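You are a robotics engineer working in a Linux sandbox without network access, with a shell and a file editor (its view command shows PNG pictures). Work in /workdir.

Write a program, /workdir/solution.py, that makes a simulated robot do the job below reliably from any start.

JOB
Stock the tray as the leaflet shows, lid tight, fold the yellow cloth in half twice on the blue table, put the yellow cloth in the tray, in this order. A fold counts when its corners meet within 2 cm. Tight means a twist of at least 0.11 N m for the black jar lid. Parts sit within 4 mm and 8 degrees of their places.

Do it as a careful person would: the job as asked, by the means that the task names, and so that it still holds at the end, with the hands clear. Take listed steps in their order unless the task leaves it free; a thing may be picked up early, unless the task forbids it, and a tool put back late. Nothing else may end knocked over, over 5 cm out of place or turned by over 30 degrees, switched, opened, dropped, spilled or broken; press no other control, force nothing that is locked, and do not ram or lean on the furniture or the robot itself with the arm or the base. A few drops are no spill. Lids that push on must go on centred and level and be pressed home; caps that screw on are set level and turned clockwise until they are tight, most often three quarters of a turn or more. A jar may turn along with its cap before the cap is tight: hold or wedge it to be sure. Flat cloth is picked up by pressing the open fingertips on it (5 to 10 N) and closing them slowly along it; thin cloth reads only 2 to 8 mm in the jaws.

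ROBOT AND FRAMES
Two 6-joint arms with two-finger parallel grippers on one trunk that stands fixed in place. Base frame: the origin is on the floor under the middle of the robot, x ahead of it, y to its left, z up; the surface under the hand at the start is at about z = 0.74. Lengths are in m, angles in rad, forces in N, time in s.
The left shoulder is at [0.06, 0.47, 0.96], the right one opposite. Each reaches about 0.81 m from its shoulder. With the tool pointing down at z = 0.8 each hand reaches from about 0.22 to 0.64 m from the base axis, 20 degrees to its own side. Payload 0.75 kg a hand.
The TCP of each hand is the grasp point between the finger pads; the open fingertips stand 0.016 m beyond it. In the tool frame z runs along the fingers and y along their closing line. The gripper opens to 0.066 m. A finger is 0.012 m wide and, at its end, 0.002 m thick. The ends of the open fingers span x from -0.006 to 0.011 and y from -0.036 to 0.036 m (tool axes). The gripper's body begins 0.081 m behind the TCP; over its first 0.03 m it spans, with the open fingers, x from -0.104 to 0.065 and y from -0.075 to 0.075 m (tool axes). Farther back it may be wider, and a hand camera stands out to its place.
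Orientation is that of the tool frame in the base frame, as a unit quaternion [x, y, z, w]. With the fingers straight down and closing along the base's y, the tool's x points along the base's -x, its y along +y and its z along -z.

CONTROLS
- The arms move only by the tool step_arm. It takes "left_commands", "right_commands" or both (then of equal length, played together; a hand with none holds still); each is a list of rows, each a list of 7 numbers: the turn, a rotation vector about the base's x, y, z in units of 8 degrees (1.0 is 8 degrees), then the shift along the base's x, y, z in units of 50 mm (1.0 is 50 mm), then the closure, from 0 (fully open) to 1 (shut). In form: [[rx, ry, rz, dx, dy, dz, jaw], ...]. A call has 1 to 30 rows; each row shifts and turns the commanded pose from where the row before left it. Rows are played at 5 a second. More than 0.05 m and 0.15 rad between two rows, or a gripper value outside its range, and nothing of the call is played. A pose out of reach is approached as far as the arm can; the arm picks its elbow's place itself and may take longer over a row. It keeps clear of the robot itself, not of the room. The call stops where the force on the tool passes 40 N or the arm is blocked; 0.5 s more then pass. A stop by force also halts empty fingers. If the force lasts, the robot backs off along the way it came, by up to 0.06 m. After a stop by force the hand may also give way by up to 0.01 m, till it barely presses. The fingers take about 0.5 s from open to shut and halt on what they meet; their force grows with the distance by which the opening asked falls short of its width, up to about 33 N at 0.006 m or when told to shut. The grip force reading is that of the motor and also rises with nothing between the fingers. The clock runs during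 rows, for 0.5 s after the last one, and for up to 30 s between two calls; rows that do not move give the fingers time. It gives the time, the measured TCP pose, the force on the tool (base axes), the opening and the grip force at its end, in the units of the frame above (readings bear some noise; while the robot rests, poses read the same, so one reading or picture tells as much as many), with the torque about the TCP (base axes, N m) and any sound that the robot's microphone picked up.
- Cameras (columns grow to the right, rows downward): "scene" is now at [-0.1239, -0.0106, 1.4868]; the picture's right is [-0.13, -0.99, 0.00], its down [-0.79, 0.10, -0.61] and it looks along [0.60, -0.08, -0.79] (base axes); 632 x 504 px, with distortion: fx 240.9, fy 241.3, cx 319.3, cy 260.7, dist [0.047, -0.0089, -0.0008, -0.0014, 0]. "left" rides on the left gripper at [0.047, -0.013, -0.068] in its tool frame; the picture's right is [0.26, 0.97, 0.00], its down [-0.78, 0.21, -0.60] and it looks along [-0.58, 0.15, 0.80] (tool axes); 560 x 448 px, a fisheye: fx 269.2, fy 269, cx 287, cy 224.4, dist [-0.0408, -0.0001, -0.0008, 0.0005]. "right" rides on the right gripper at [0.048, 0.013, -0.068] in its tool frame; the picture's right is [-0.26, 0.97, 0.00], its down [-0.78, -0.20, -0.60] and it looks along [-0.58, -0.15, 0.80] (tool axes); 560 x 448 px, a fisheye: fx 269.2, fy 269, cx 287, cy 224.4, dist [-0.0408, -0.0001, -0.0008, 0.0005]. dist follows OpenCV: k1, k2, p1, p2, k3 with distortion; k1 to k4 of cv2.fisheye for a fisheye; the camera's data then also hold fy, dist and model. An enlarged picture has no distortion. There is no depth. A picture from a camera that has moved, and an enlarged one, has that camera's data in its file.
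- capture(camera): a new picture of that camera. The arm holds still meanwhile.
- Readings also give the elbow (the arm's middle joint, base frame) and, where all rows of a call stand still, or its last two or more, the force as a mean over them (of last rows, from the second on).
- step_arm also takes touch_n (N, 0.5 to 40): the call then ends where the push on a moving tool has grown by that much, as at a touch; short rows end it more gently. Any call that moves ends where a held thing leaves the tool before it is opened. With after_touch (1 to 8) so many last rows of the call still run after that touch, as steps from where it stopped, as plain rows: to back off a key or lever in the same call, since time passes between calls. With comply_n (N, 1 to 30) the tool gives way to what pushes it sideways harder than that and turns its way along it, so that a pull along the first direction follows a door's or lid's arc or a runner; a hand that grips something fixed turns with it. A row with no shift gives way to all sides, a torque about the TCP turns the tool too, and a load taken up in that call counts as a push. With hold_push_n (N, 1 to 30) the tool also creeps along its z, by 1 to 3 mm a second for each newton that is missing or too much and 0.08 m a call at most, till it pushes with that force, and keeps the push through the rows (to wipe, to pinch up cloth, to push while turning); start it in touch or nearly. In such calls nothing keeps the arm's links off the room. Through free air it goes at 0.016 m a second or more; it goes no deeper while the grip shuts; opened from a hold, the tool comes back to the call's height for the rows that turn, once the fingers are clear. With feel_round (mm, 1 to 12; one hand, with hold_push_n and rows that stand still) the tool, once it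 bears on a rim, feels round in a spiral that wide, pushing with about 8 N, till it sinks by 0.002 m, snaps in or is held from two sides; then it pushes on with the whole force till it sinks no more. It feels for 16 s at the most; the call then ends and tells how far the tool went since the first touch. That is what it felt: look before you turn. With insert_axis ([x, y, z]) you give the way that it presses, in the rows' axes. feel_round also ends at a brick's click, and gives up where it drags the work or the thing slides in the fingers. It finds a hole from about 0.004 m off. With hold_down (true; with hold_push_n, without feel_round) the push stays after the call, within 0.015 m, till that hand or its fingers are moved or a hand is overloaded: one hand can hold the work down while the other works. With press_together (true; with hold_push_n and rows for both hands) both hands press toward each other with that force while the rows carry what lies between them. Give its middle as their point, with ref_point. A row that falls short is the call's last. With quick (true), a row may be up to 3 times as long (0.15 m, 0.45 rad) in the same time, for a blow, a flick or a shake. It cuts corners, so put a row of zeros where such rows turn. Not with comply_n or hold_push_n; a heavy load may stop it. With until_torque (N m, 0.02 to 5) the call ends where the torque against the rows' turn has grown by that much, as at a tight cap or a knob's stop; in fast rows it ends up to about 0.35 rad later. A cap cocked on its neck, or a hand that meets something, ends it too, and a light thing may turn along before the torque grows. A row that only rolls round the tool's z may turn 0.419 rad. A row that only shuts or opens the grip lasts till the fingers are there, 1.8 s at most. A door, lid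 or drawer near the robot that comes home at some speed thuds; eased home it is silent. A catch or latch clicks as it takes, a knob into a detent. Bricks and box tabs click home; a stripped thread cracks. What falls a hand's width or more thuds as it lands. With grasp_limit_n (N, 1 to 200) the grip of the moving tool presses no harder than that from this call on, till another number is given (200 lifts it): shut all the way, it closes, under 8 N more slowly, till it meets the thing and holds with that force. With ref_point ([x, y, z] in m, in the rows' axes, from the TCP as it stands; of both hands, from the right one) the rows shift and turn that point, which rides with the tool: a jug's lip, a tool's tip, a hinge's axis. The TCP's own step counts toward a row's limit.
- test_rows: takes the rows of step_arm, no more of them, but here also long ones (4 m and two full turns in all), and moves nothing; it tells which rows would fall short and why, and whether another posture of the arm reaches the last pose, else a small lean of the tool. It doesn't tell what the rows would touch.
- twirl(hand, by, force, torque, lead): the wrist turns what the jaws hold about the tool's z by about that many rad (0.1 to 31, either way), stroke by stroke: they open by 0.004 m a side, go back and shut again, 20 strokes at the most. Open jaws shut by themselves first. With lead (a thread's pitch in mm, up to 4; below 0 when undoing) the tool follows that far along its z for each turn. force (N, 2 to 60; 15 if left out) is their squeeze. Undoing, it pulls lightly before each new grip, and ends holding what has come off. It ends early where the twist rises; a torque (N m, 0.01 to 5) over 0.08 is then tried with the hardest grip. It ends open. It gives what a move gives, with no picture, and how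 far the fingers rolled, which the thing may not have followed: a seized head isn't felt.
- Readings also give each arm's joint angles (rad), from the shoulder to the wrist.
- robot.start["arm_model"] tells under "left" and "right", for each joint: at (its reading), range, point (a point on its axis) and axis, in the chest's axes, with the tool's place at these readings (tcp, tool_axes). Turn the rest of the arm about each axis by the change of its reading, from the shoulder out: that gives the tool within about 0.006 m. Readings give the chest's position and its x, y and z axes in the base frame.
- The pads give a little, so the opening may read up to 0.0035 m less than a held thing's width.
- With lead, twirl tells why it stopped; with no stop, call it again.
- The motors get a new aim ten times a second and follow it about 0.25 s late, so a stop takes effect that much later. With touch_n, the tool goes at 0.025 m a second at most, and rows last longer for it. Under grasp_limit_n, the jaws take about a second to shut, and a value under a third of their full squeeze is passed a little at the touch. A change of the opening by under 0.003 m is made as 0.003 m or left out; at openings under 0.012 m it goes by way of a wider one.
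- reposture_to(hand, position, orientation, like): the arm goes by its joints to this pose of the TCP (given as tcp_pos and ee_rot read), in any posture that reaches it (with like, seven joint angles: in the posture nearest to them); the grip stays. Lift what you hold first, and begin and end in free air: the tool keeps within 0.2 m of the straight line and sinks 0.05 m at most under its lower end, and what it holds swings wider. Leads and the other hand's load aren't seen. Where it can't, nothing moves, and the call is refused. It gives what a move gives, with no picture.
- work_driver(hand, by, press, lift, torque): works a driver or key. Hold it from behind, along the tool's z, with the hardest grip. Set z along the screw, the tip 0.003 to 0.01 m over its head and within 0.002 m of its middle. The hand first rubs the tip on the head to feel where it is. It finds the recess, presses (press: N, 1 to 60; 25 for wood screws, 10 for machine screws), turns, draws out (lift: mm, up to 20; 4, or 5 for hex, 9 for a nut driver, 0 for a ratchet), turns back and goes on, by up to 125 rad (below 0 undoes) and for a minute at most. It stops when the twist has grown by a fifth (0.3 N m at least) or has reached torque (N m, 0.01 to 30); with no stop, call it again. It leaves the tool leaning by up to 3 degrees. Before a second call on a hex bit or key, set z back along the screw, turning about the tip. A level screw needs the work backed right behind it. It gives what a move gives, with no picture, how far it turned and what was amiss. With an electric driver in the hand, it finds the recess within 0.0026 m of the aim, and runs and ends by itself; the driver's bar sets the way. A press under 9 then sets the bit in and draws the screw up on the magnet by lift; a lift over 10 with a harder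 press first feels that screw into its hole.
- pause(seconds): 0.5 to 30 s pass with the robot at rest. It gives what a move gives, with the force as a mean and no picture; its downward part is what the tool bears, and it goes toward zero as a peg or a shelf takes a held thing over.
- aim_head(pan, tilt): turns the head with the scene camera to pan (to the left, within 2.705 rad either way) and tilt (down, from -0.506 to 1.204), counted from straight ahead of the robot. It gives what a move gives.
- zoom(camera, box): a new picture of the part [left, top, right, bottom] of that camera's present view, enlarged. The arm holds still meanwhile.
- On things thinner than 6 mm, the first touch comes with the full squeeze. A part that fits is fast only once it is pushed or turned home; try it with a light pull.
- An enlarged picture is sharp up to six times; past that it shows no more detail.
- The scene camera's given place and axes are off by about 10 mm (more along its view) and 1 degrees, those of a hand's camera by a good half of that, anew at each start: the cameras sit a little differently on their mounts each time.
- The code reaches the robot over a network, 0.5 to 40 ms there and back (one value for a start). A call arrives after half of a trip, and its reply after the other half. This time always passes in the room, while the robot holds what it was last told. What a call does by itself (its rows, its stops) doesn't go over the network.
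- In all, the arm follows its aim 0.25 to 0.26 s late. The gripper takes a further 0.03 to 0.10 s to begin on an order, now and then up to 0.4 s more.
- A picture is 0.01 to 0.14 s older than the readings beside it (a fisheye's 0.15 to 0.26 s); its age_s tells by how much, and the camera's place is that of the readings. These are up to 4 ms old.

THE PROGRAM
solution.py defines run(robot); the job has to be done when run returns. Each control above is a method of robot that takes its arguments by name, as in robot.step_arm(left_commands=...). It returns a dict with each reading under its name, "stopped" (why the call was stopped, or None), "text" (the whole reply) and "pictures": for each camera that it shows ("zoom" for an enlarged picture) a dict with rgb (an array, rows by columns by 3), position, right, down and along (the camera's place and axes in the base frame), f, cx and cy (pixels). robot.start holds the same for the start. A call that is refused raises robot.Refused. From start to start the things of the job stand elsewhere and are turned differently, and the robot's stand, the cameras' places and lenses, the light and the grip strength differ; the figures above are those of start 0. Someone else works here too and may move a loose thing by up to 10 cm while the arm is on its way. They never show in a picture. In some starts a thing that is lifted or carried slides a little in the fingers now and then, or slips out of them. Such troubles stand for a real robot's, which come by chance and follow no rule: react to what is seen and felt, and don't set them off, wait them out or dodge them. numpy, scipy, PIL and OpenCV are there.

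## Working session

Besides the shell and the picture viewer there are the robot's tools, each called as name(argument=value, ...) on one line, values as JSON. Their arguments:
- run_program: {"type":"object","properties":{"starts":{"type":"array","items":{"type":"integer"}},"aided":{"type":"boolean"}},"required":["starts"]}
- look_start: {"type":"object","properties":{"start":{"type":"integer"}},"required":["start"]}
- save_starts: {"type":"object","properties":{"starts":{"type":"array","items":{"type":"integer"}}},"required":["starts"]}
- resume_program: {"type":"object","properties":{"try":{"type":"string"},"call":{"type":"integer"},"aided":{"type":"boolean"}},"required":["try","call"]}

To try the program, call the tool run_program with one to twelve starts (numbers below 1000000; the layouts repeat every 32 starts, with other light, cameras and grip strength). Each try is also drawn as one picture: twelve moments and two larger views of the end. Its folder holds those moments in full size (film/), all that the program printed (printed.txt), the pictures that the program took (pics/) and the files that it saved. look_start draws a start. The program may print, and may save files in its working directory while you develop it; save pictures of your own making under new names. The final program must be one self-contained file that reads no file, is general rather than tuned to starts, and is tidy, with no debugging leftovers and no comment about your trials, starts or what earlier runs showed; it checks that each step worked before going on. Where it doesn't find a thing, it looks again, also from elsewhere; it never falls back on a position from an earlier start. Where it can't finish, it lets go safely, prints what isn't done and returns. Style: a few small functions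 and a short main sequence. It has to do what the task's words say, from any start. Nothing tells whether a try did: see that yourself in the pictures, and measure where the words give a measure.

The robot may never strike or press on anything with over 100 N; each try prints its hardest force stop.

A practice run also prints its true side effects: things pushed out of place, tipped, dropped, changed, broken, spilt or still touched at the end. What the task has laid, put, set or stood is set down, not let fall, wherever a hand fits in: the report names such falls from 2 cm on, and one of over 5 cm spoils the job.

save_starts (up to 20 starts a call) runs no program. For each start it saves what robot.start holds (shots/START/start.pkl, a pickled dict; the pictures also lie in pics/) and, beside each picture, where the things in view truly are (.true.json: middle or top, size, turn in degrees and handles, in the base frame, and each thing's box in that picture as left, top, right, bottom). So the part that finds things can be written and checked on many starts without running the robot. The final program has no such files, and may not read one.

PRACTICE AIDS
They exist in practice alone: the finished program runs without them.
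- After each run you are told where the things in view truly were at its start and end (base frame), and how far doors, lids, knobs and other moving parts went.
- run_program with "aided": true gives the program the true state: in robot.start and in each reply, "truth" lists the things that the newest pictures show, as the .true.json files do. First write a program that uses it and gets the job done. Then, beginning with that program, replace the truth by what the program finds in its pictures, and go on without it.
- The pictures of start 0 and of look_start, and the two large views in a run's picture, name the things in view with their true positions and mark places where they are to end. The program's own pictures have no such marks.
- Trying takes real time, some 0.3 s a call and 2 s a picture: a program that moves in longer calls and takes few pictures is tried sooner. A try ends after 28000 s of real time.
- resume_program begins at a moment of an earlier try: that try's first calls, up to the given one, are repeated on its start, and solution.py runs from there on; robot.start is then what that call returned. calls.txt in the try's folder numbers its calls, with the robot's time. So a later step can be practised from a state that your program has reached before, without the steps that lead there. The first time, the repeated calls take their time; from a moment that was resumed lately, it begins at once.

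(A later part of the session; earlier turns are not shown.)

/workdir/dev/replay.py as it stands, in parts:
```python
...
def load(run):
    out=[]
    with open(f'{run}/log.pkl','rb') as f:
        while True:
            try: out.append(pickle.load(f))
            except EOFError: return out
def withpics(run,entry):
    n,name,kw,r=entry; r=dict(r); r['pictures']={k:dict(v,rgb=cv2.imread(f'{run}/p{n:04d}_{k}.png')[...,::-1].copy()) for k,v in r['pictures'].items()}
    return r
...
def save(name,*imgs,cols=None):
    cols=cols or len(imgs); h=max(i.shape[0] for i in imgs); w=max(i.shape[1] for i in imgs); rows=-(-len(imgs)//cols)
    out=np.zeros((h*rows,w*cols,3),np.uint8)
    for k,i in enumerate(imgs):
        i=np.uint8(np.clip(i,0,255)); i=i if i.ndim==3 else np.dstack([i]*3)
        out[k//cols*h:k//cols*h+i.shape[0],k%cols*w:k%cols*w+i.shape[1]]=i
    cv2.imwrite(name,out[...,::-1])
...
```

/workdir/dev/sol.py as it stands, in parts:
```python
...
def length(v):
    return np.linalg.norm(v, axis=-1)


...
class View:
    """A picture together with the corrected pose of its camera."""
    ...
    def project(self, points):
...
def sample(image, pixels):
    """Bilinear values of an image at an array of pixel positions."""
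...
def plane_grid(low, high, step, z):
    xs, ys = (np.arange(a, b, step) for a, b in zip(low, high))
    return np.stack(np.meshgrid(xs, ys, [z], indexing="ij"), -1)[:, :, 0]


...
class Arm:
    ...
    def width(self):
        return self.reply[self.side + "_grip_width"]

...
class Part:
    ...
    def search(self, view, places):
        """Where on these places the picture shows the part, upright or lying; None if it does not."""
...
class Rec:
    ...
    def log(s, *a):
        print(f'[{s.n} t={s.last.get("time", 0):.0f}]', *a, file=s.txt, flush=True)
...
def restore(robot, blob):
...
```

View /tmp/m.png

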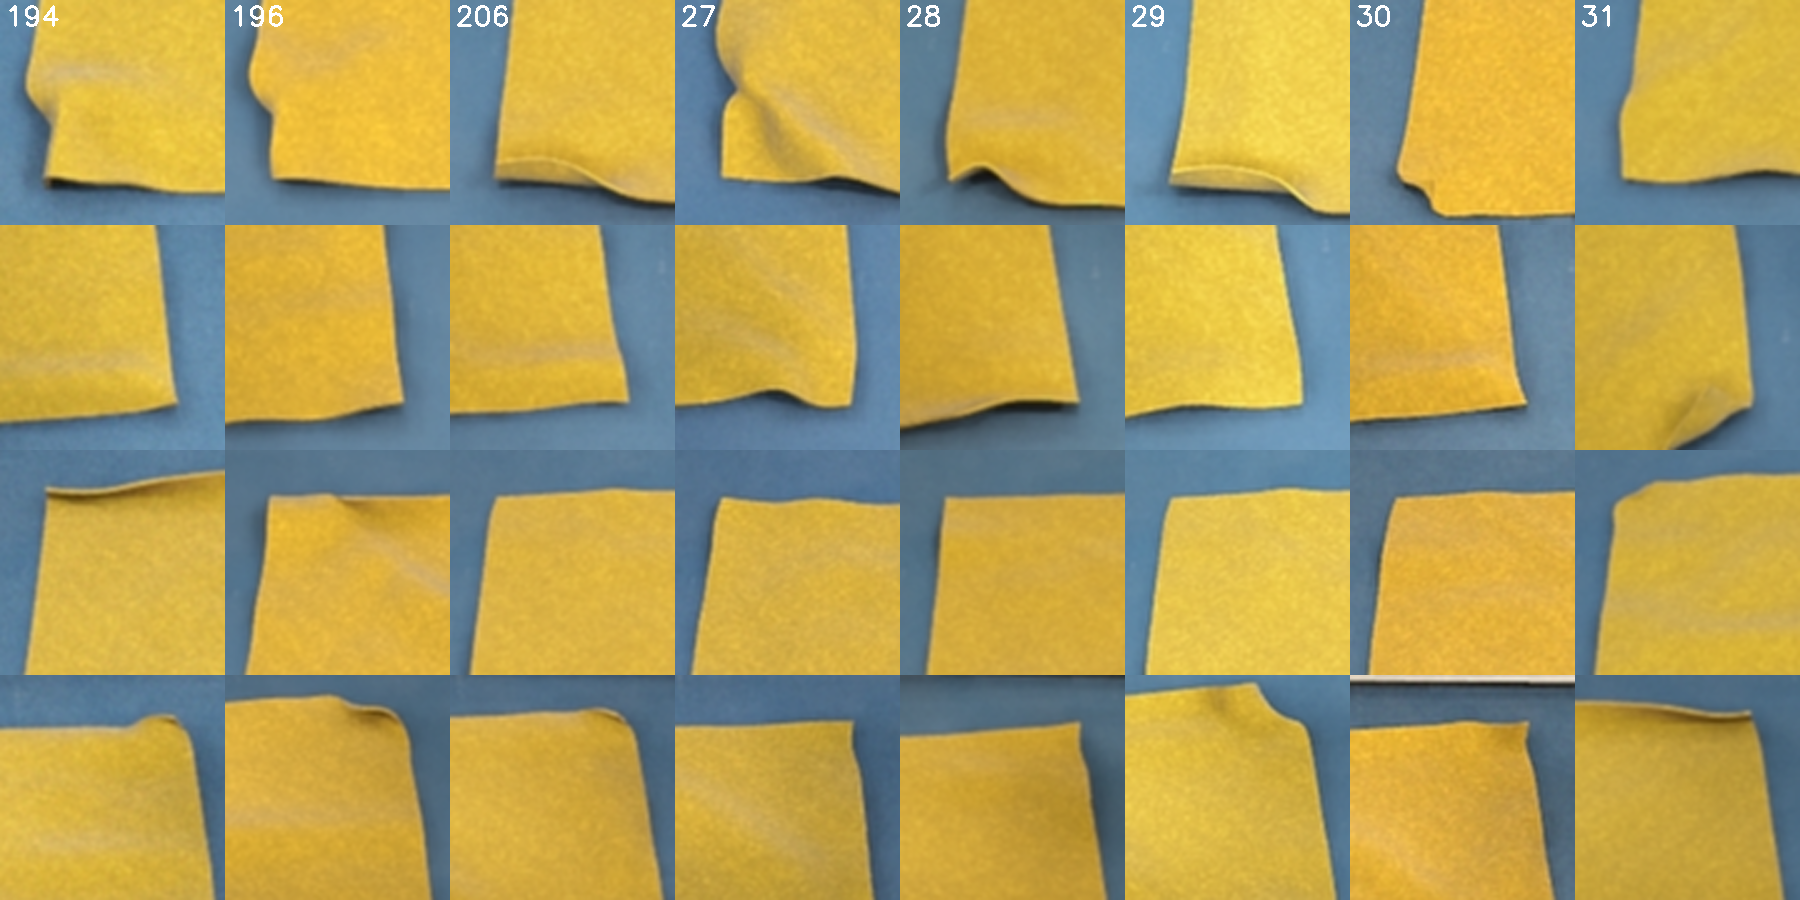

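```bash
cd /workdir; cat dev/replay.py dev/access.py dev/f2pics.py | head -90; grep -v "\] move\|\] press" runs/044_start206/log.txt | sed -n '/variant/,/flat1/p' | cut -c1-210
```

```text
import sys; sys.path.insert(0,'/workdir/dev')
import numpy as np, pickle, cv2, glob, os
import sol
from sol import *
def load(run):
    out=[]
    with open(f'{run}/log.pkl','rb') as f:
        while True:
            try: out.append(pickle.load(f))
            except EOFError: return out
def withpics(run,entry):
    n,name,kw,r=entry; r=dict(r); r['pictures']={k:dict(v,rgb=cv2.imread(f'{run}/p{n:04d}_{k}.png')[...,::-1].copy()) for k,v in r['pictures'].items()}
    return r
class Replay:
    """gives back the logged replies in order, whatever is asked"""
    class Refused(Exception): pass
    def __init__(s,run):
        s.run=run; s.log=load(run); s.start=withpics(run,s.log[0]); s.n=0
    def __getattr__(s,name):
        def call(**kw):
            while True:
                s.n+=1
                if s.log[s.n][1]==name or name=='step_arm': break
            if s.log[s.n][1]!=name: s.n-=1; return s.last
            r=withpics(s.run,s.log[s.n])
            if name=='step_arm':
                while s.log[s.n+1][1]=='step_arm' and False: s.n+=1
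                s.last=r
            return r
        return call
def truths(log):
    t={}
    for n,name,kw,r in log:
        for x in r.get('truth') or []: t[x['name']]=x
    return t
def dots(view,pts,col=(255,0,0),scale=2,img=None):
    if img is None: img=cv2.resize(np.uint8(view.rgb),None,fx=scale,fy=scale,interpolation=cv2.INTER_CUBIC)
    for u in (view.project(pts).reshape(-1,2)+0.5)*scale-0.5:
        if abs(u).max()<1e4: cv2.circle(img,(int(u[0]*16),int(u[1]*16)),16,col,-1,cv2.LINE_AA,4)
    return img
def save(name,*imgs,cols=None):
    cols=cols or len(imgs); h=max(i.shape[0] for i in imgs); w=max(i.shape[1] for i in imgs); rows=-(-len(imgs)//cols)
    out=np.zeros((h*rows,w*cols,3),np.uint8)
    for k,i in enumerate(imgs):
        i=np.uint8(np.clip(i,0,255)); i=i if i.ndim==3 else np.dstack([i]*3)
        out[k//cols*h:k//cols*h+i.shape[0],k%cols*w:k%cols*w+i.shape[1]]=i
    cv2.imwrite(name,out[...,::-1])
def hand_views(run,side,arm,upto=10**9):
    log=load(run); out=[]; last=log[0][3]
    for e in log[1:]:
        if e[0]>upto: break
        if e[1]=='step_arm': last=e[3]
        if e[1] in('capture','zoom') and e[2]['camera']==side:
            arm.reply=last; p=list(withpics(run,e)['pictures'].values())[0]
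            v=View(p,arm.camera_correction(arm.q,arm.error),arm.pose,arm.width); v.q=arm.q; v.n=e[0]; out.append(v)
    return out
def recal(run,upto=44):
    rb=Replay(run); b=Bench(rb)
    rb.n=[e[0] for e in rb.log if e[1]=='aim_head'][0]-1
    b.find_tray()
    views=[(a,v) for a in b.arms for v in hand_views(run,a.side,a,upto)[:6]]
    b.fit(views); b.views=views
    return b
import sys; sys.path.insert(0,'/workdir/dev')
from dummy import *
def bench_at(run,k=1):
    d=Dummy(); b=restore(d,open(sorted(glob.glob(f'/workdir/runs/{run}/*_step.state'))[k],'rb').read()); d.attach(b); return b
if __name__=='__main__':
  for run,at in (('041_start142',(0.555,0.026)),('040_start104',(0.59,-0.079)),('041_start136',(0.56,-0.2,0.746))):
    b=bench_at(run); lid=b.parts[1]; lid.pose=frame((*at,TABLE)[:3]); things=b.obstacles(lid)
    print(run,[(p.name,p.pose[:3,3].round(3)) for p in b.parts])
    for arm in b.arms:
        for lean in (20,30,36,42,48,55,62):
            out=[]
            for h in range(0,360,5):
                pose=tool(apply(lid.pose,UP*lid.grip),h,lean)@frame(-PINCH)
                if arm.strain(pose)<np.inf: out.append((round(1000*min(clearance(raised(pose,u),0.062,things) for u in (0,0.03))),h,round(arm.stretch(pose),3)))
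            print('  ',arm.side,lean,len(out),sorted(out)[::-1][:3])
from replay import *
import re
def snap_views(run,name):
    T=open(f'{run}/log.txt').read(); log={e[0]:e for e in load(run)}; out=[]
    b=restore(None,open(sorted(glob.glob(f'{run}/*.state'))[-1],'rb').read())
    for m in re.finditer(r'\[(\d+) t=\d+\] snap '+name+r' \((\[\[.*?\]\]), ',T):
        n=int(m[1]); out.append((View(withpics(run,log[n])['pictures']['zoom'],b.correction),np.array(eval(m[2])),b,n,log))
    return out
if __name__=='__main__':
    imgs=[]; name=sys.argv[1]
    for run in sorted(sum([glob.glob(f'runs/{r}_*') for r in sys.argv[2:]],[])):
        for v,c,b,n,log in snap_views(run,name)[-1:]:
[78 t=126] variant {'limit': 470, 'hang1': 1, 'high': False}
[79 t=126] snap spread ([[0.507, 0.279, 0.741], [0.502, 0.444, 0.75], [0.606, 0.308, 0.761], [0.616, 0.208, 0.743]], 0.28) [165, 172, 102, 130, 105, 262] []
[79 t=126] step 0.29 end 0.167 0.024 174
[79 t=126] chord
[83 t=133] spot left [0.6145 0.213  0.742 ] [-2. -2.  0.] 0.7
[89 t=141] sweep left 0.0023 moved [12.1 19.5  0.7] of 15 [-9.6  1.5 11. ] 
[89 t=141] off [3.3 7.4 0.5]
[94 t=144] pinch left [0.6125 0.211  0.742 ] -129 [ 0.29 -0.19 -0.94] width 0.002 0 tips [0.6334 0.2303 0.7479] truth ([[0.507, 0.279, 0.741], [0.502, 0.444, 0.75], [0.607, 0.309, 0.762], [0.633, 0.235, 0.749]]
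[98 t=156] snap spread ([[0.402, 0.071, 0.742], [0.38, -0.009, 0.741], [0.428, 0.004, 0.751], [0.559, 0.232, 0.766]], 0.29) [83, 51, 263, 226, 72, 301] [('left', array([0.559, 0.229, 0.767]), 0.002)]
[98 t=156] step 0.3 end 0.21 0.028 175
[98 t=156] chord 7.9 {'right': array([ 0.42, -0.04])} 1.4 3
[101 t=161] spot right [ 0.4185 -0.0365  0.742 ] [-3.  0.  0.] 1.2
[107 t=174] sweep right 0.0083 moved [-19.    7.    0.4] of 15 [ 6.9  5.1 10.4] 
[107 t=174] off [-5.1  2.2  0.4]
[113 t=178] pinch right [ 0.4155 -0.0365  0.742 ] -16 [-0.04  0.01 -1.  ] width 0.002 0 tips [ 0.3872 -0.0285  0.7467] truth ([[0.394, 0.075, 0.742], [0.364, 0.001, 0.742], [0.407, 0.011, 0.756], [0.561, 0.231,
[113 t=178] apart 0.31 33
[119 t=194] snap spread ([[0.309, 0.105, 0.741], [0.539, -0.064, 0.743], [0.547, -0.021, 0.762], [0.559, 0.248, 0.762]], 0.53) [285, 48, 269, 289, 270, 313] [('left', array([0.557, 0.242, 0.763]), 0.002)]
[119 t=194] step 0.57 end 0.308 0.042 -141
[119 t=194] chord 6.3 {'right': array([0.32, 0.11])} 1.9 0.2
[122 t=201] spot right [0.3192 0.1105 0.742 ] [-1. -3.  0.] 0.6
[129 t=215] sweep right 0.0026 moved [ 11.2 -16.9   0.7] of 15 [3.3 8.9 8.9] 
[129 t=215] off [ 3.1 -4.2 -0.5]
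[134 t=218] pinch right [0.3182 0.1075 0.742 ] 130 [ 0.38  0.28 -0.88] width 0.0026 0 tips [0.345  0.0871 0.7437] truth ([[0.329, 0.081, 0.74], [0.539, -0.064, 0.743], [0.548, -0.021, 0.762], [0.559, 0.248, 0.7
[134 t=218] apart 0.263 53
[140 t=234] snap spread ([[0.605, -0.117, 0.753], [0.301, -0.127, 0.741], [0.292, 0.19, 0.741], [0.588, 0.177, 0.762]], 0.96) [304, 317, 297, 295, 439, 419] [('left', array([0.585, 0.165, 0.762]), 0.002)]
[140 t=234] step 0.98 end 0.317 0.004 -180
[140 t=234] chord
[144 t=242] spot left [0.2938 0.172  0.742 ] [ 0. -2.  0.] 0.7
[151 t=256] sweep left 0.0036 moved [16.8  0.9  0.6] of 15 [-5.3  4.  10. ] 
[151 t=256] off [ 1.   0.7 -1.2]
[155 t=259] pinch left [0.2938 0.17   0.742 ] -180 [ 0.04  0.   -1.  ] width 0.0017 0 tips [0.3172 0.1711 0.7476] truth ([[0.601, -0.119, 0.753], [0.293, -0.114, 0.741], [0.312, 0.19, 0.759], [0.599, 0.191, 0.7
[158 t=264] spot right [ 0.2941 -0.111   0.742 ] [-4. 10.  0.] 0.9
[165 t=278] sweep right 0.0036 moved [18.5 -1.5  0.2] of 15 [-4.2 -0.8 10.2] 
[165 t=278] off [ 3.9 -1.9 -0.3]
[169 t=281] pinch right [ 0.2901 -0.101   0.742 ] -180 [ 0.04  0.   -1.  ] width 0.002 0 tips [ 0.3161 -0.1042  0.7447] truth ([[0.601, -0.12, 0.753], [0.315, -0.112, 0.745], [0.312, 0.189, 0.761], [0.599, 0.19
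[178 t=303] state flat1 [[0.297, -0.108, 0.743], [0.6, -0.083, 0.751], [0.594, 0.223, 0.741], [0.289, 0.205, 0.757]] [('left', [0.2988, 0.4483, 1.0469], 0.0396, np.float64(0.03)), ('right', [0.2988, -0.4494, 1.
```

```bash
cd /workdir; cat > dev/kink.py <<'E'
from replay import *
import re
items=[]
for run in sorted(sum([glob.glob(f'runs/{r}_*') for r in sys.argv[1:]],[])):
    T=open(f'{run}/log.txt').read(); m=re.search(r'\[(\d+) t=\d+\] (?:snap lay \(|state flat1 )(\[\[.*?\]\])',T)
    if not m: continue
    n=int(m[1]); c=np.array(eval(m[2])); log=load(run); L={e[0]:e for e in log}
    b=restore(None,open(sorted(glob.glob(f'{run}/*.state'))[-1],'rb').read()); v=View(withpics(run,L[n])['pictures']['zoom'],b.correction)
    holds={k:[] for k in range(4)}
    for p in re.finditer(r'\[(\d+) t=(\d+)\] pinch (\w+) .* width ([0-9.]+) \d tips \[(.*?)\] truth \((\[\[.*?\]\])',T):
        if int(p[1])>n or float(p[4])<0.0008: continue
        d=length(np.array(eval(p[6]))-np.array(p[5].split(),float)); 
        end=next((e[3]['time'] for e in log if e[0]>int(p[1]) and e[1]=='step_arm' and e[3][p[3]+'_grip_width']>0.012),1e9)
        if d.min()<0.04: holds[d.argmin()].append((round(end-int(p[2])+4),round(d.min()*1000),round(float(p[4])*1000,1)))
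    for k in np.argsort(c[:,0])[:2]:
        side=1 if c[k,1]>c[:,1].mean() else -1
        g=c[k]+plane_grid((-0.025,-0.025),(0.045,0.045),0.0004,0)[::-1,::-1]*[1,-side,1]; g[...,2]=0.742
        img=np.uint8(sample(v.rgb,v.project(g))).copy(); h=holds[k]
        cv2.putText(img,' '.join(f'{x[0]}/{x[1]}' for x in h),(2,14),0,0.5,(0,0,0),1,cv2.LINE_AA); cv2.putText(img,run[6:8]+'_'+run.split('start')[1]+'LR'[side<0],(2,170),0,0.45,(255,255,255),1,cv2.LINE_AA)
        cv2.circle(img,(62,112) if side<0 else (112,112),2,(255,0,0),-1) if 0 else 0
        items.append((sum(x[0] for x in h),img[:,::-1].copy() if 0 else img))
items.sort(key=lambda x:x[0]); print(len(items)); save('/tmp/m.png',*[i[1] for i in items],cols=11)
E
python3 dev/kink.py 041 042 043 044
```

```text
80
```

View /tmp/m.png

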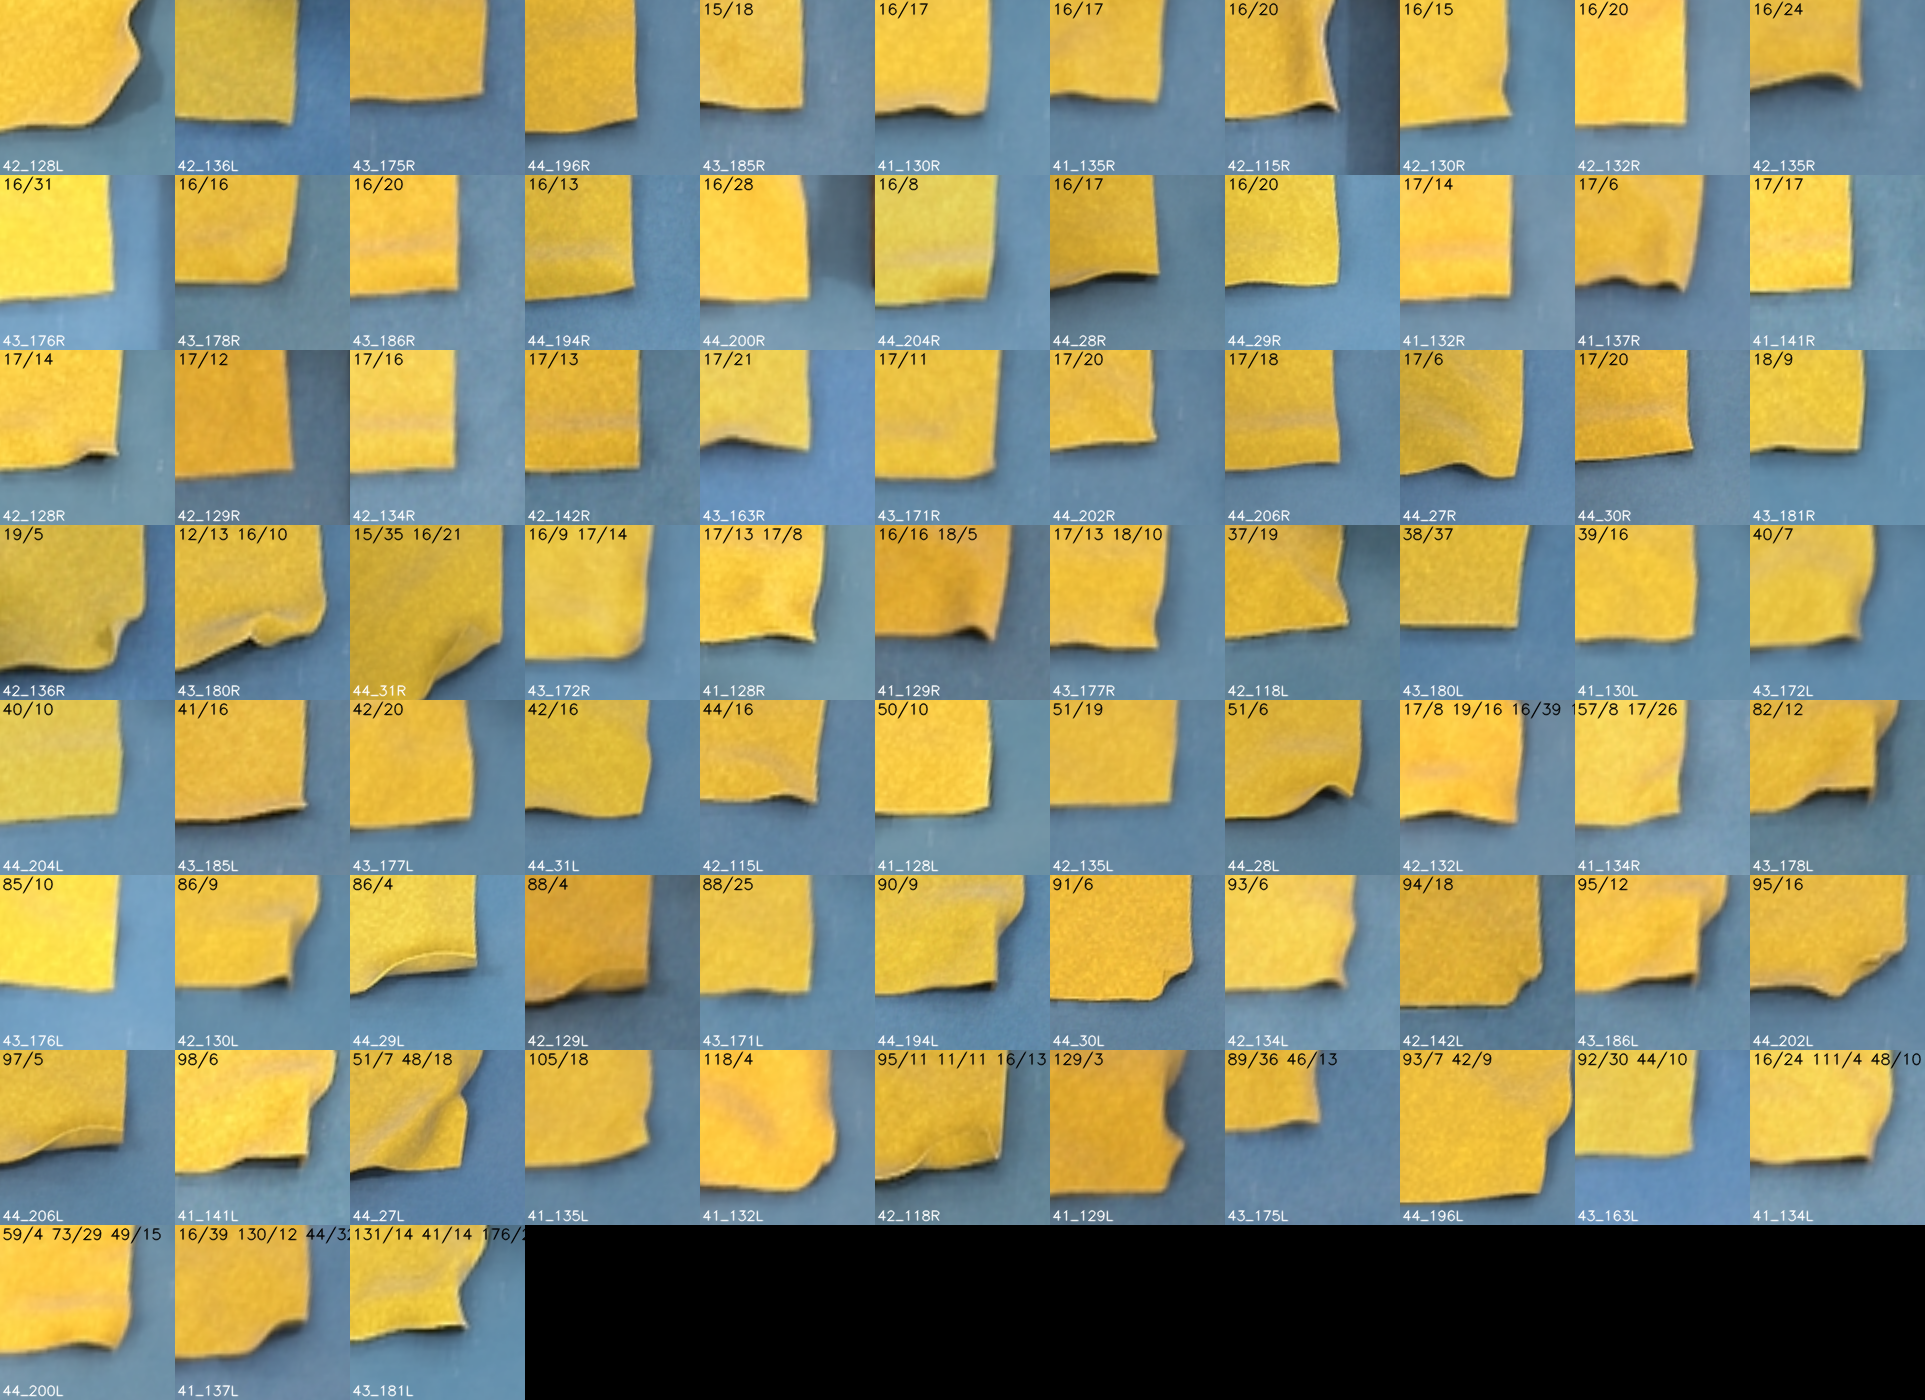

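```bash
cd /workdir; wc -l src/*.py; cat src/80_cloth.py
```

```text
   94 src/10_geometry.py
  145 src/20_view.py
  258 src/30_arm.py
   80 src/40_tray.py
  145 src/50_parts.py
  209 src/60_bench.py
  310 src/70_stock.py
  104 src/80_cloth.py
  415 src/85_handling.py
   43 src/90_main.py
 1803 total
# ---------------------------------------------------------------- seeing the cloth

SIDE, THICK = 0.32, 0.002  # of the square cloth
INSET = 0.011  # how far from a corner its edge is pinched

Spot = namedtuple("Spot", "at out layers rim")  # a place on the rim, the way out from there, and the rim round it
Tip = namedtuple("Tip", "at sides doubt")  # the doubt is under 1.5 for a true corner lying flat
End = namedtuple("End", "pose width flaw corners")  # x points out of a square end; the flaw is how far it is from square


class Outline:
    """The cloth's outline on the table in one picture."""

    def __init__(self, bench, view, centre=(0.53, 0.1), radius=0.46, layers=1):
        grid = plane_grid(np.subtract(centre[:2], radius), np.add(centre[:2], radius), 0.001, TABLE + THICK * layers)
        pixels = view.project(grid)
        rgb = sample(view.plain, pixels)
        yellow = (rgb[..., 0] + rgb[..., 1] - 2 * rgb[..., 2]) / (rgb.sum(-1) + 15) > 0.13
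        shown = view.contains(pixels) & bench.on_table(grid, 0.002) & ~bench.tray.covers(grid - (0.012, 0, 0), 0.014)
        yellow = cv2.morphologyEx(np.uint8(yellow & shown & (rgb.sum(-1) > 75)), cv2.MORPH_OPEN, np.ones((2, 2)), anchor=(0, 0))
        rims = cv2.findContours(largest(yellow > 0), cv2.RETR_EXTERNAL, cv2.CHAIN_APPROX_NONE)[0]
        if not rims or len(rims[0]) < 100:
            raise Trouble("the cloth was not found")
        j, i = rims[0][:, 0].T
        self.share, self.centre = cv2.contourArea(rims[0]) / 1e6 / SIDE ** 2, grid[i, j].mean(0)
        free = cv2.erode(np.uint8(shown), np.ones((5, 5)), borderValue=0)[i, j] & ~view.hidden(grid[i, j])
        along = np.cumsum(np.r_[0, length(np.diff(cv2.blur(grid[i, j], (1, 5)), axis=0))])
        even = np.searchsorted(along, np.arange(0, along[-1], 0.001))
        self.points, self.free, self.view, self.layers = grid[i, j][even], free[even] > 0, view, layers

    def tips(self):
        """The outline's pointed places."""
        points = self.points
        before, after = np.roll(points, 12, 0) - points, np.roll(points, -12, 0) - points
        sharp = (unit(before) * unit(after)).sum(1)
        peaks = sharp == np.max([np.roll(sharp, k) for k in range(-10, 11)], 0)
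        for k in np.flatnonzero(peaks & (sharp > -0.7) & (np.cross(before, after)[:, 2] < 0)):
            arms = [(k + way * np.arange(4, 24)) % len(points) for way in (1, -1)]
            if self.free[np.concatenate(arms)].all():
                middles = np.array([points[arm].mean(0) for arm in arms])
                sides = unit([np.linspace(-1, 1, len(arm)) @ (points[arm] - points[k]) for arm in arms])
                bent = max(np.cross(points[arm] - middle, side)[:, 2].std() for arm, middle, side in zip(arms, middles, sides))
                meet = middles[0] + sides[0] * np.linalg.lstsq(sides.T * [1, -1], middles[1] - middles[0], rcond=None)[0][0]
                blunt, angle = length(points - meet).min(), np.degrees(np.arccos(np.clip(sides[0] @ sides[1], -1, 1)))
                at = meet if blunt < 0.003 else points[k]
                doubt = max(blunt + 2 * bent - 0.003, 0) / 0.002 + abs(angle - 90) / 10 + self.creases(at, sides)
                yield Tip(at, sides, doubt)

    def creases(self, at, sides):
        """How strongly shadows of folds or other layers show just inside a tip."""
        patch = at + plane_grid((0.004, 0.004), (0.036, 0.036), 0.001, 0)[..., :2] @ sides
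        shade = np.log(blur(sample(self.view.rgb, self.view.project(patch))[..., :2].sum(-1), 1.5) + 1)
        return np.clip((np.percentile(np.hypot(*np.gradient(shade)), 95) - 0.01) / 0.015, 0, 2.5)

    def spot(self, at, out, around=0.045):
        return Spot(at, out, self.layers, self.points[length(self.points - at) < around][::round(around / 0.015)])

    def spots(self, tip):
        """The two places beside a tip where the fingers can close along one of its sides."""
        wide = max(abs(np.cross(*tip.sides)[2]), 0.6)
        return [self.spot(tip.at + INSET / wide * edge, -side) for edge, side in (tip.sides, tip.sides[::-1])]

    def on_end(self, end, side, inset):
        """The place on a square end this far from its left (1) or right (-1) corner, as seen from outside."""
        return self.spot(apply(end.pose, (0, side * (inset - end.width / 2), 0)), end.pose[:3, 0])

    def beside(self, tip, far):
        """The two places on the rim this far from a tip."""
        k = length(self.points - tip.at).argmin()
        runs = [self.points[(k + round(way * far * 1000) + np.array([-15, 0, 15])) % len(self.points)] for way in (1, -1)]
        return [self.spot(at, unit(np.cross(after - before, UP))) for before, at, after in runs]

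    def bulge(self, start, end):
        """How far the rim keeps from the straight line between two of its places."""
        return cKDTree(self.points).query(np.linspace(start, end, 12)[2:-2])[0].max()

    def shift_of(self, spot):
        """How far the rim round a spot has to be shifted to lie on this outline, and how well it then does."""
        shifts = plane_grid((-0.03, -0.03), (0.03, 0.03), 0.001, 0).reshape(-1, 3)
        rim = spot.rim[self.view.contains(self.view.project(spot.rim))]
        misses = np.minimum(cKDTree(self.points).query(rim + shifts[:, None])[0], 0.006).mean(1)
        best = (misses + 0.02 * length(shifts)).argmin()
        return shifts[best], misses[best]

    def end(self, out, depth=0.1):
        """The best fit of a square end that faces about this way."""
        fits = []
        for turn in np.radians(bearing(out) + np.arange(-40, 40.1, 0.5)):
            x, y, _ = apply(frame(turn=-turn * UP), self.points).T
            x, y = x[x > x.max() - depth], y[x > x.max() - depth]
            front, left, right = (np.median(v[v > v.max() - 0.015]) for v in (x, y, -y))
            misses = np.abs([x - front, y - left, y + right]).min(0)
            pose = frame(turn=turn * UP) @ frame((front, (left - right) / 2, self.centre[2]))
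            fits.append((np.minimum(misses, 0.008).mean(), pose, left + right))
        _, pose, width = min(fits, key=lambda fit: fit[0])
        edge = [(0, y, 0) for y in np.linspace(-width, width, 30) / 2] + [(-0.035, y / 2, 0) for y in (-width, width)]
        corners = {side: self.points[(self.points @ (pose[:3, 0] + side * pose[1, 1] * pose[:3, 1])).argmax()] for side in (1, -1)}
        return End(pose, width, cKDTree(self.points).query(apply(pose, edge))[0].max(), corners)


def see_cloth(bench, layers=1):
    return Outline(bench, bench.look(bench.spot(0.2, 0.3), 0.33), layers=layers)
```

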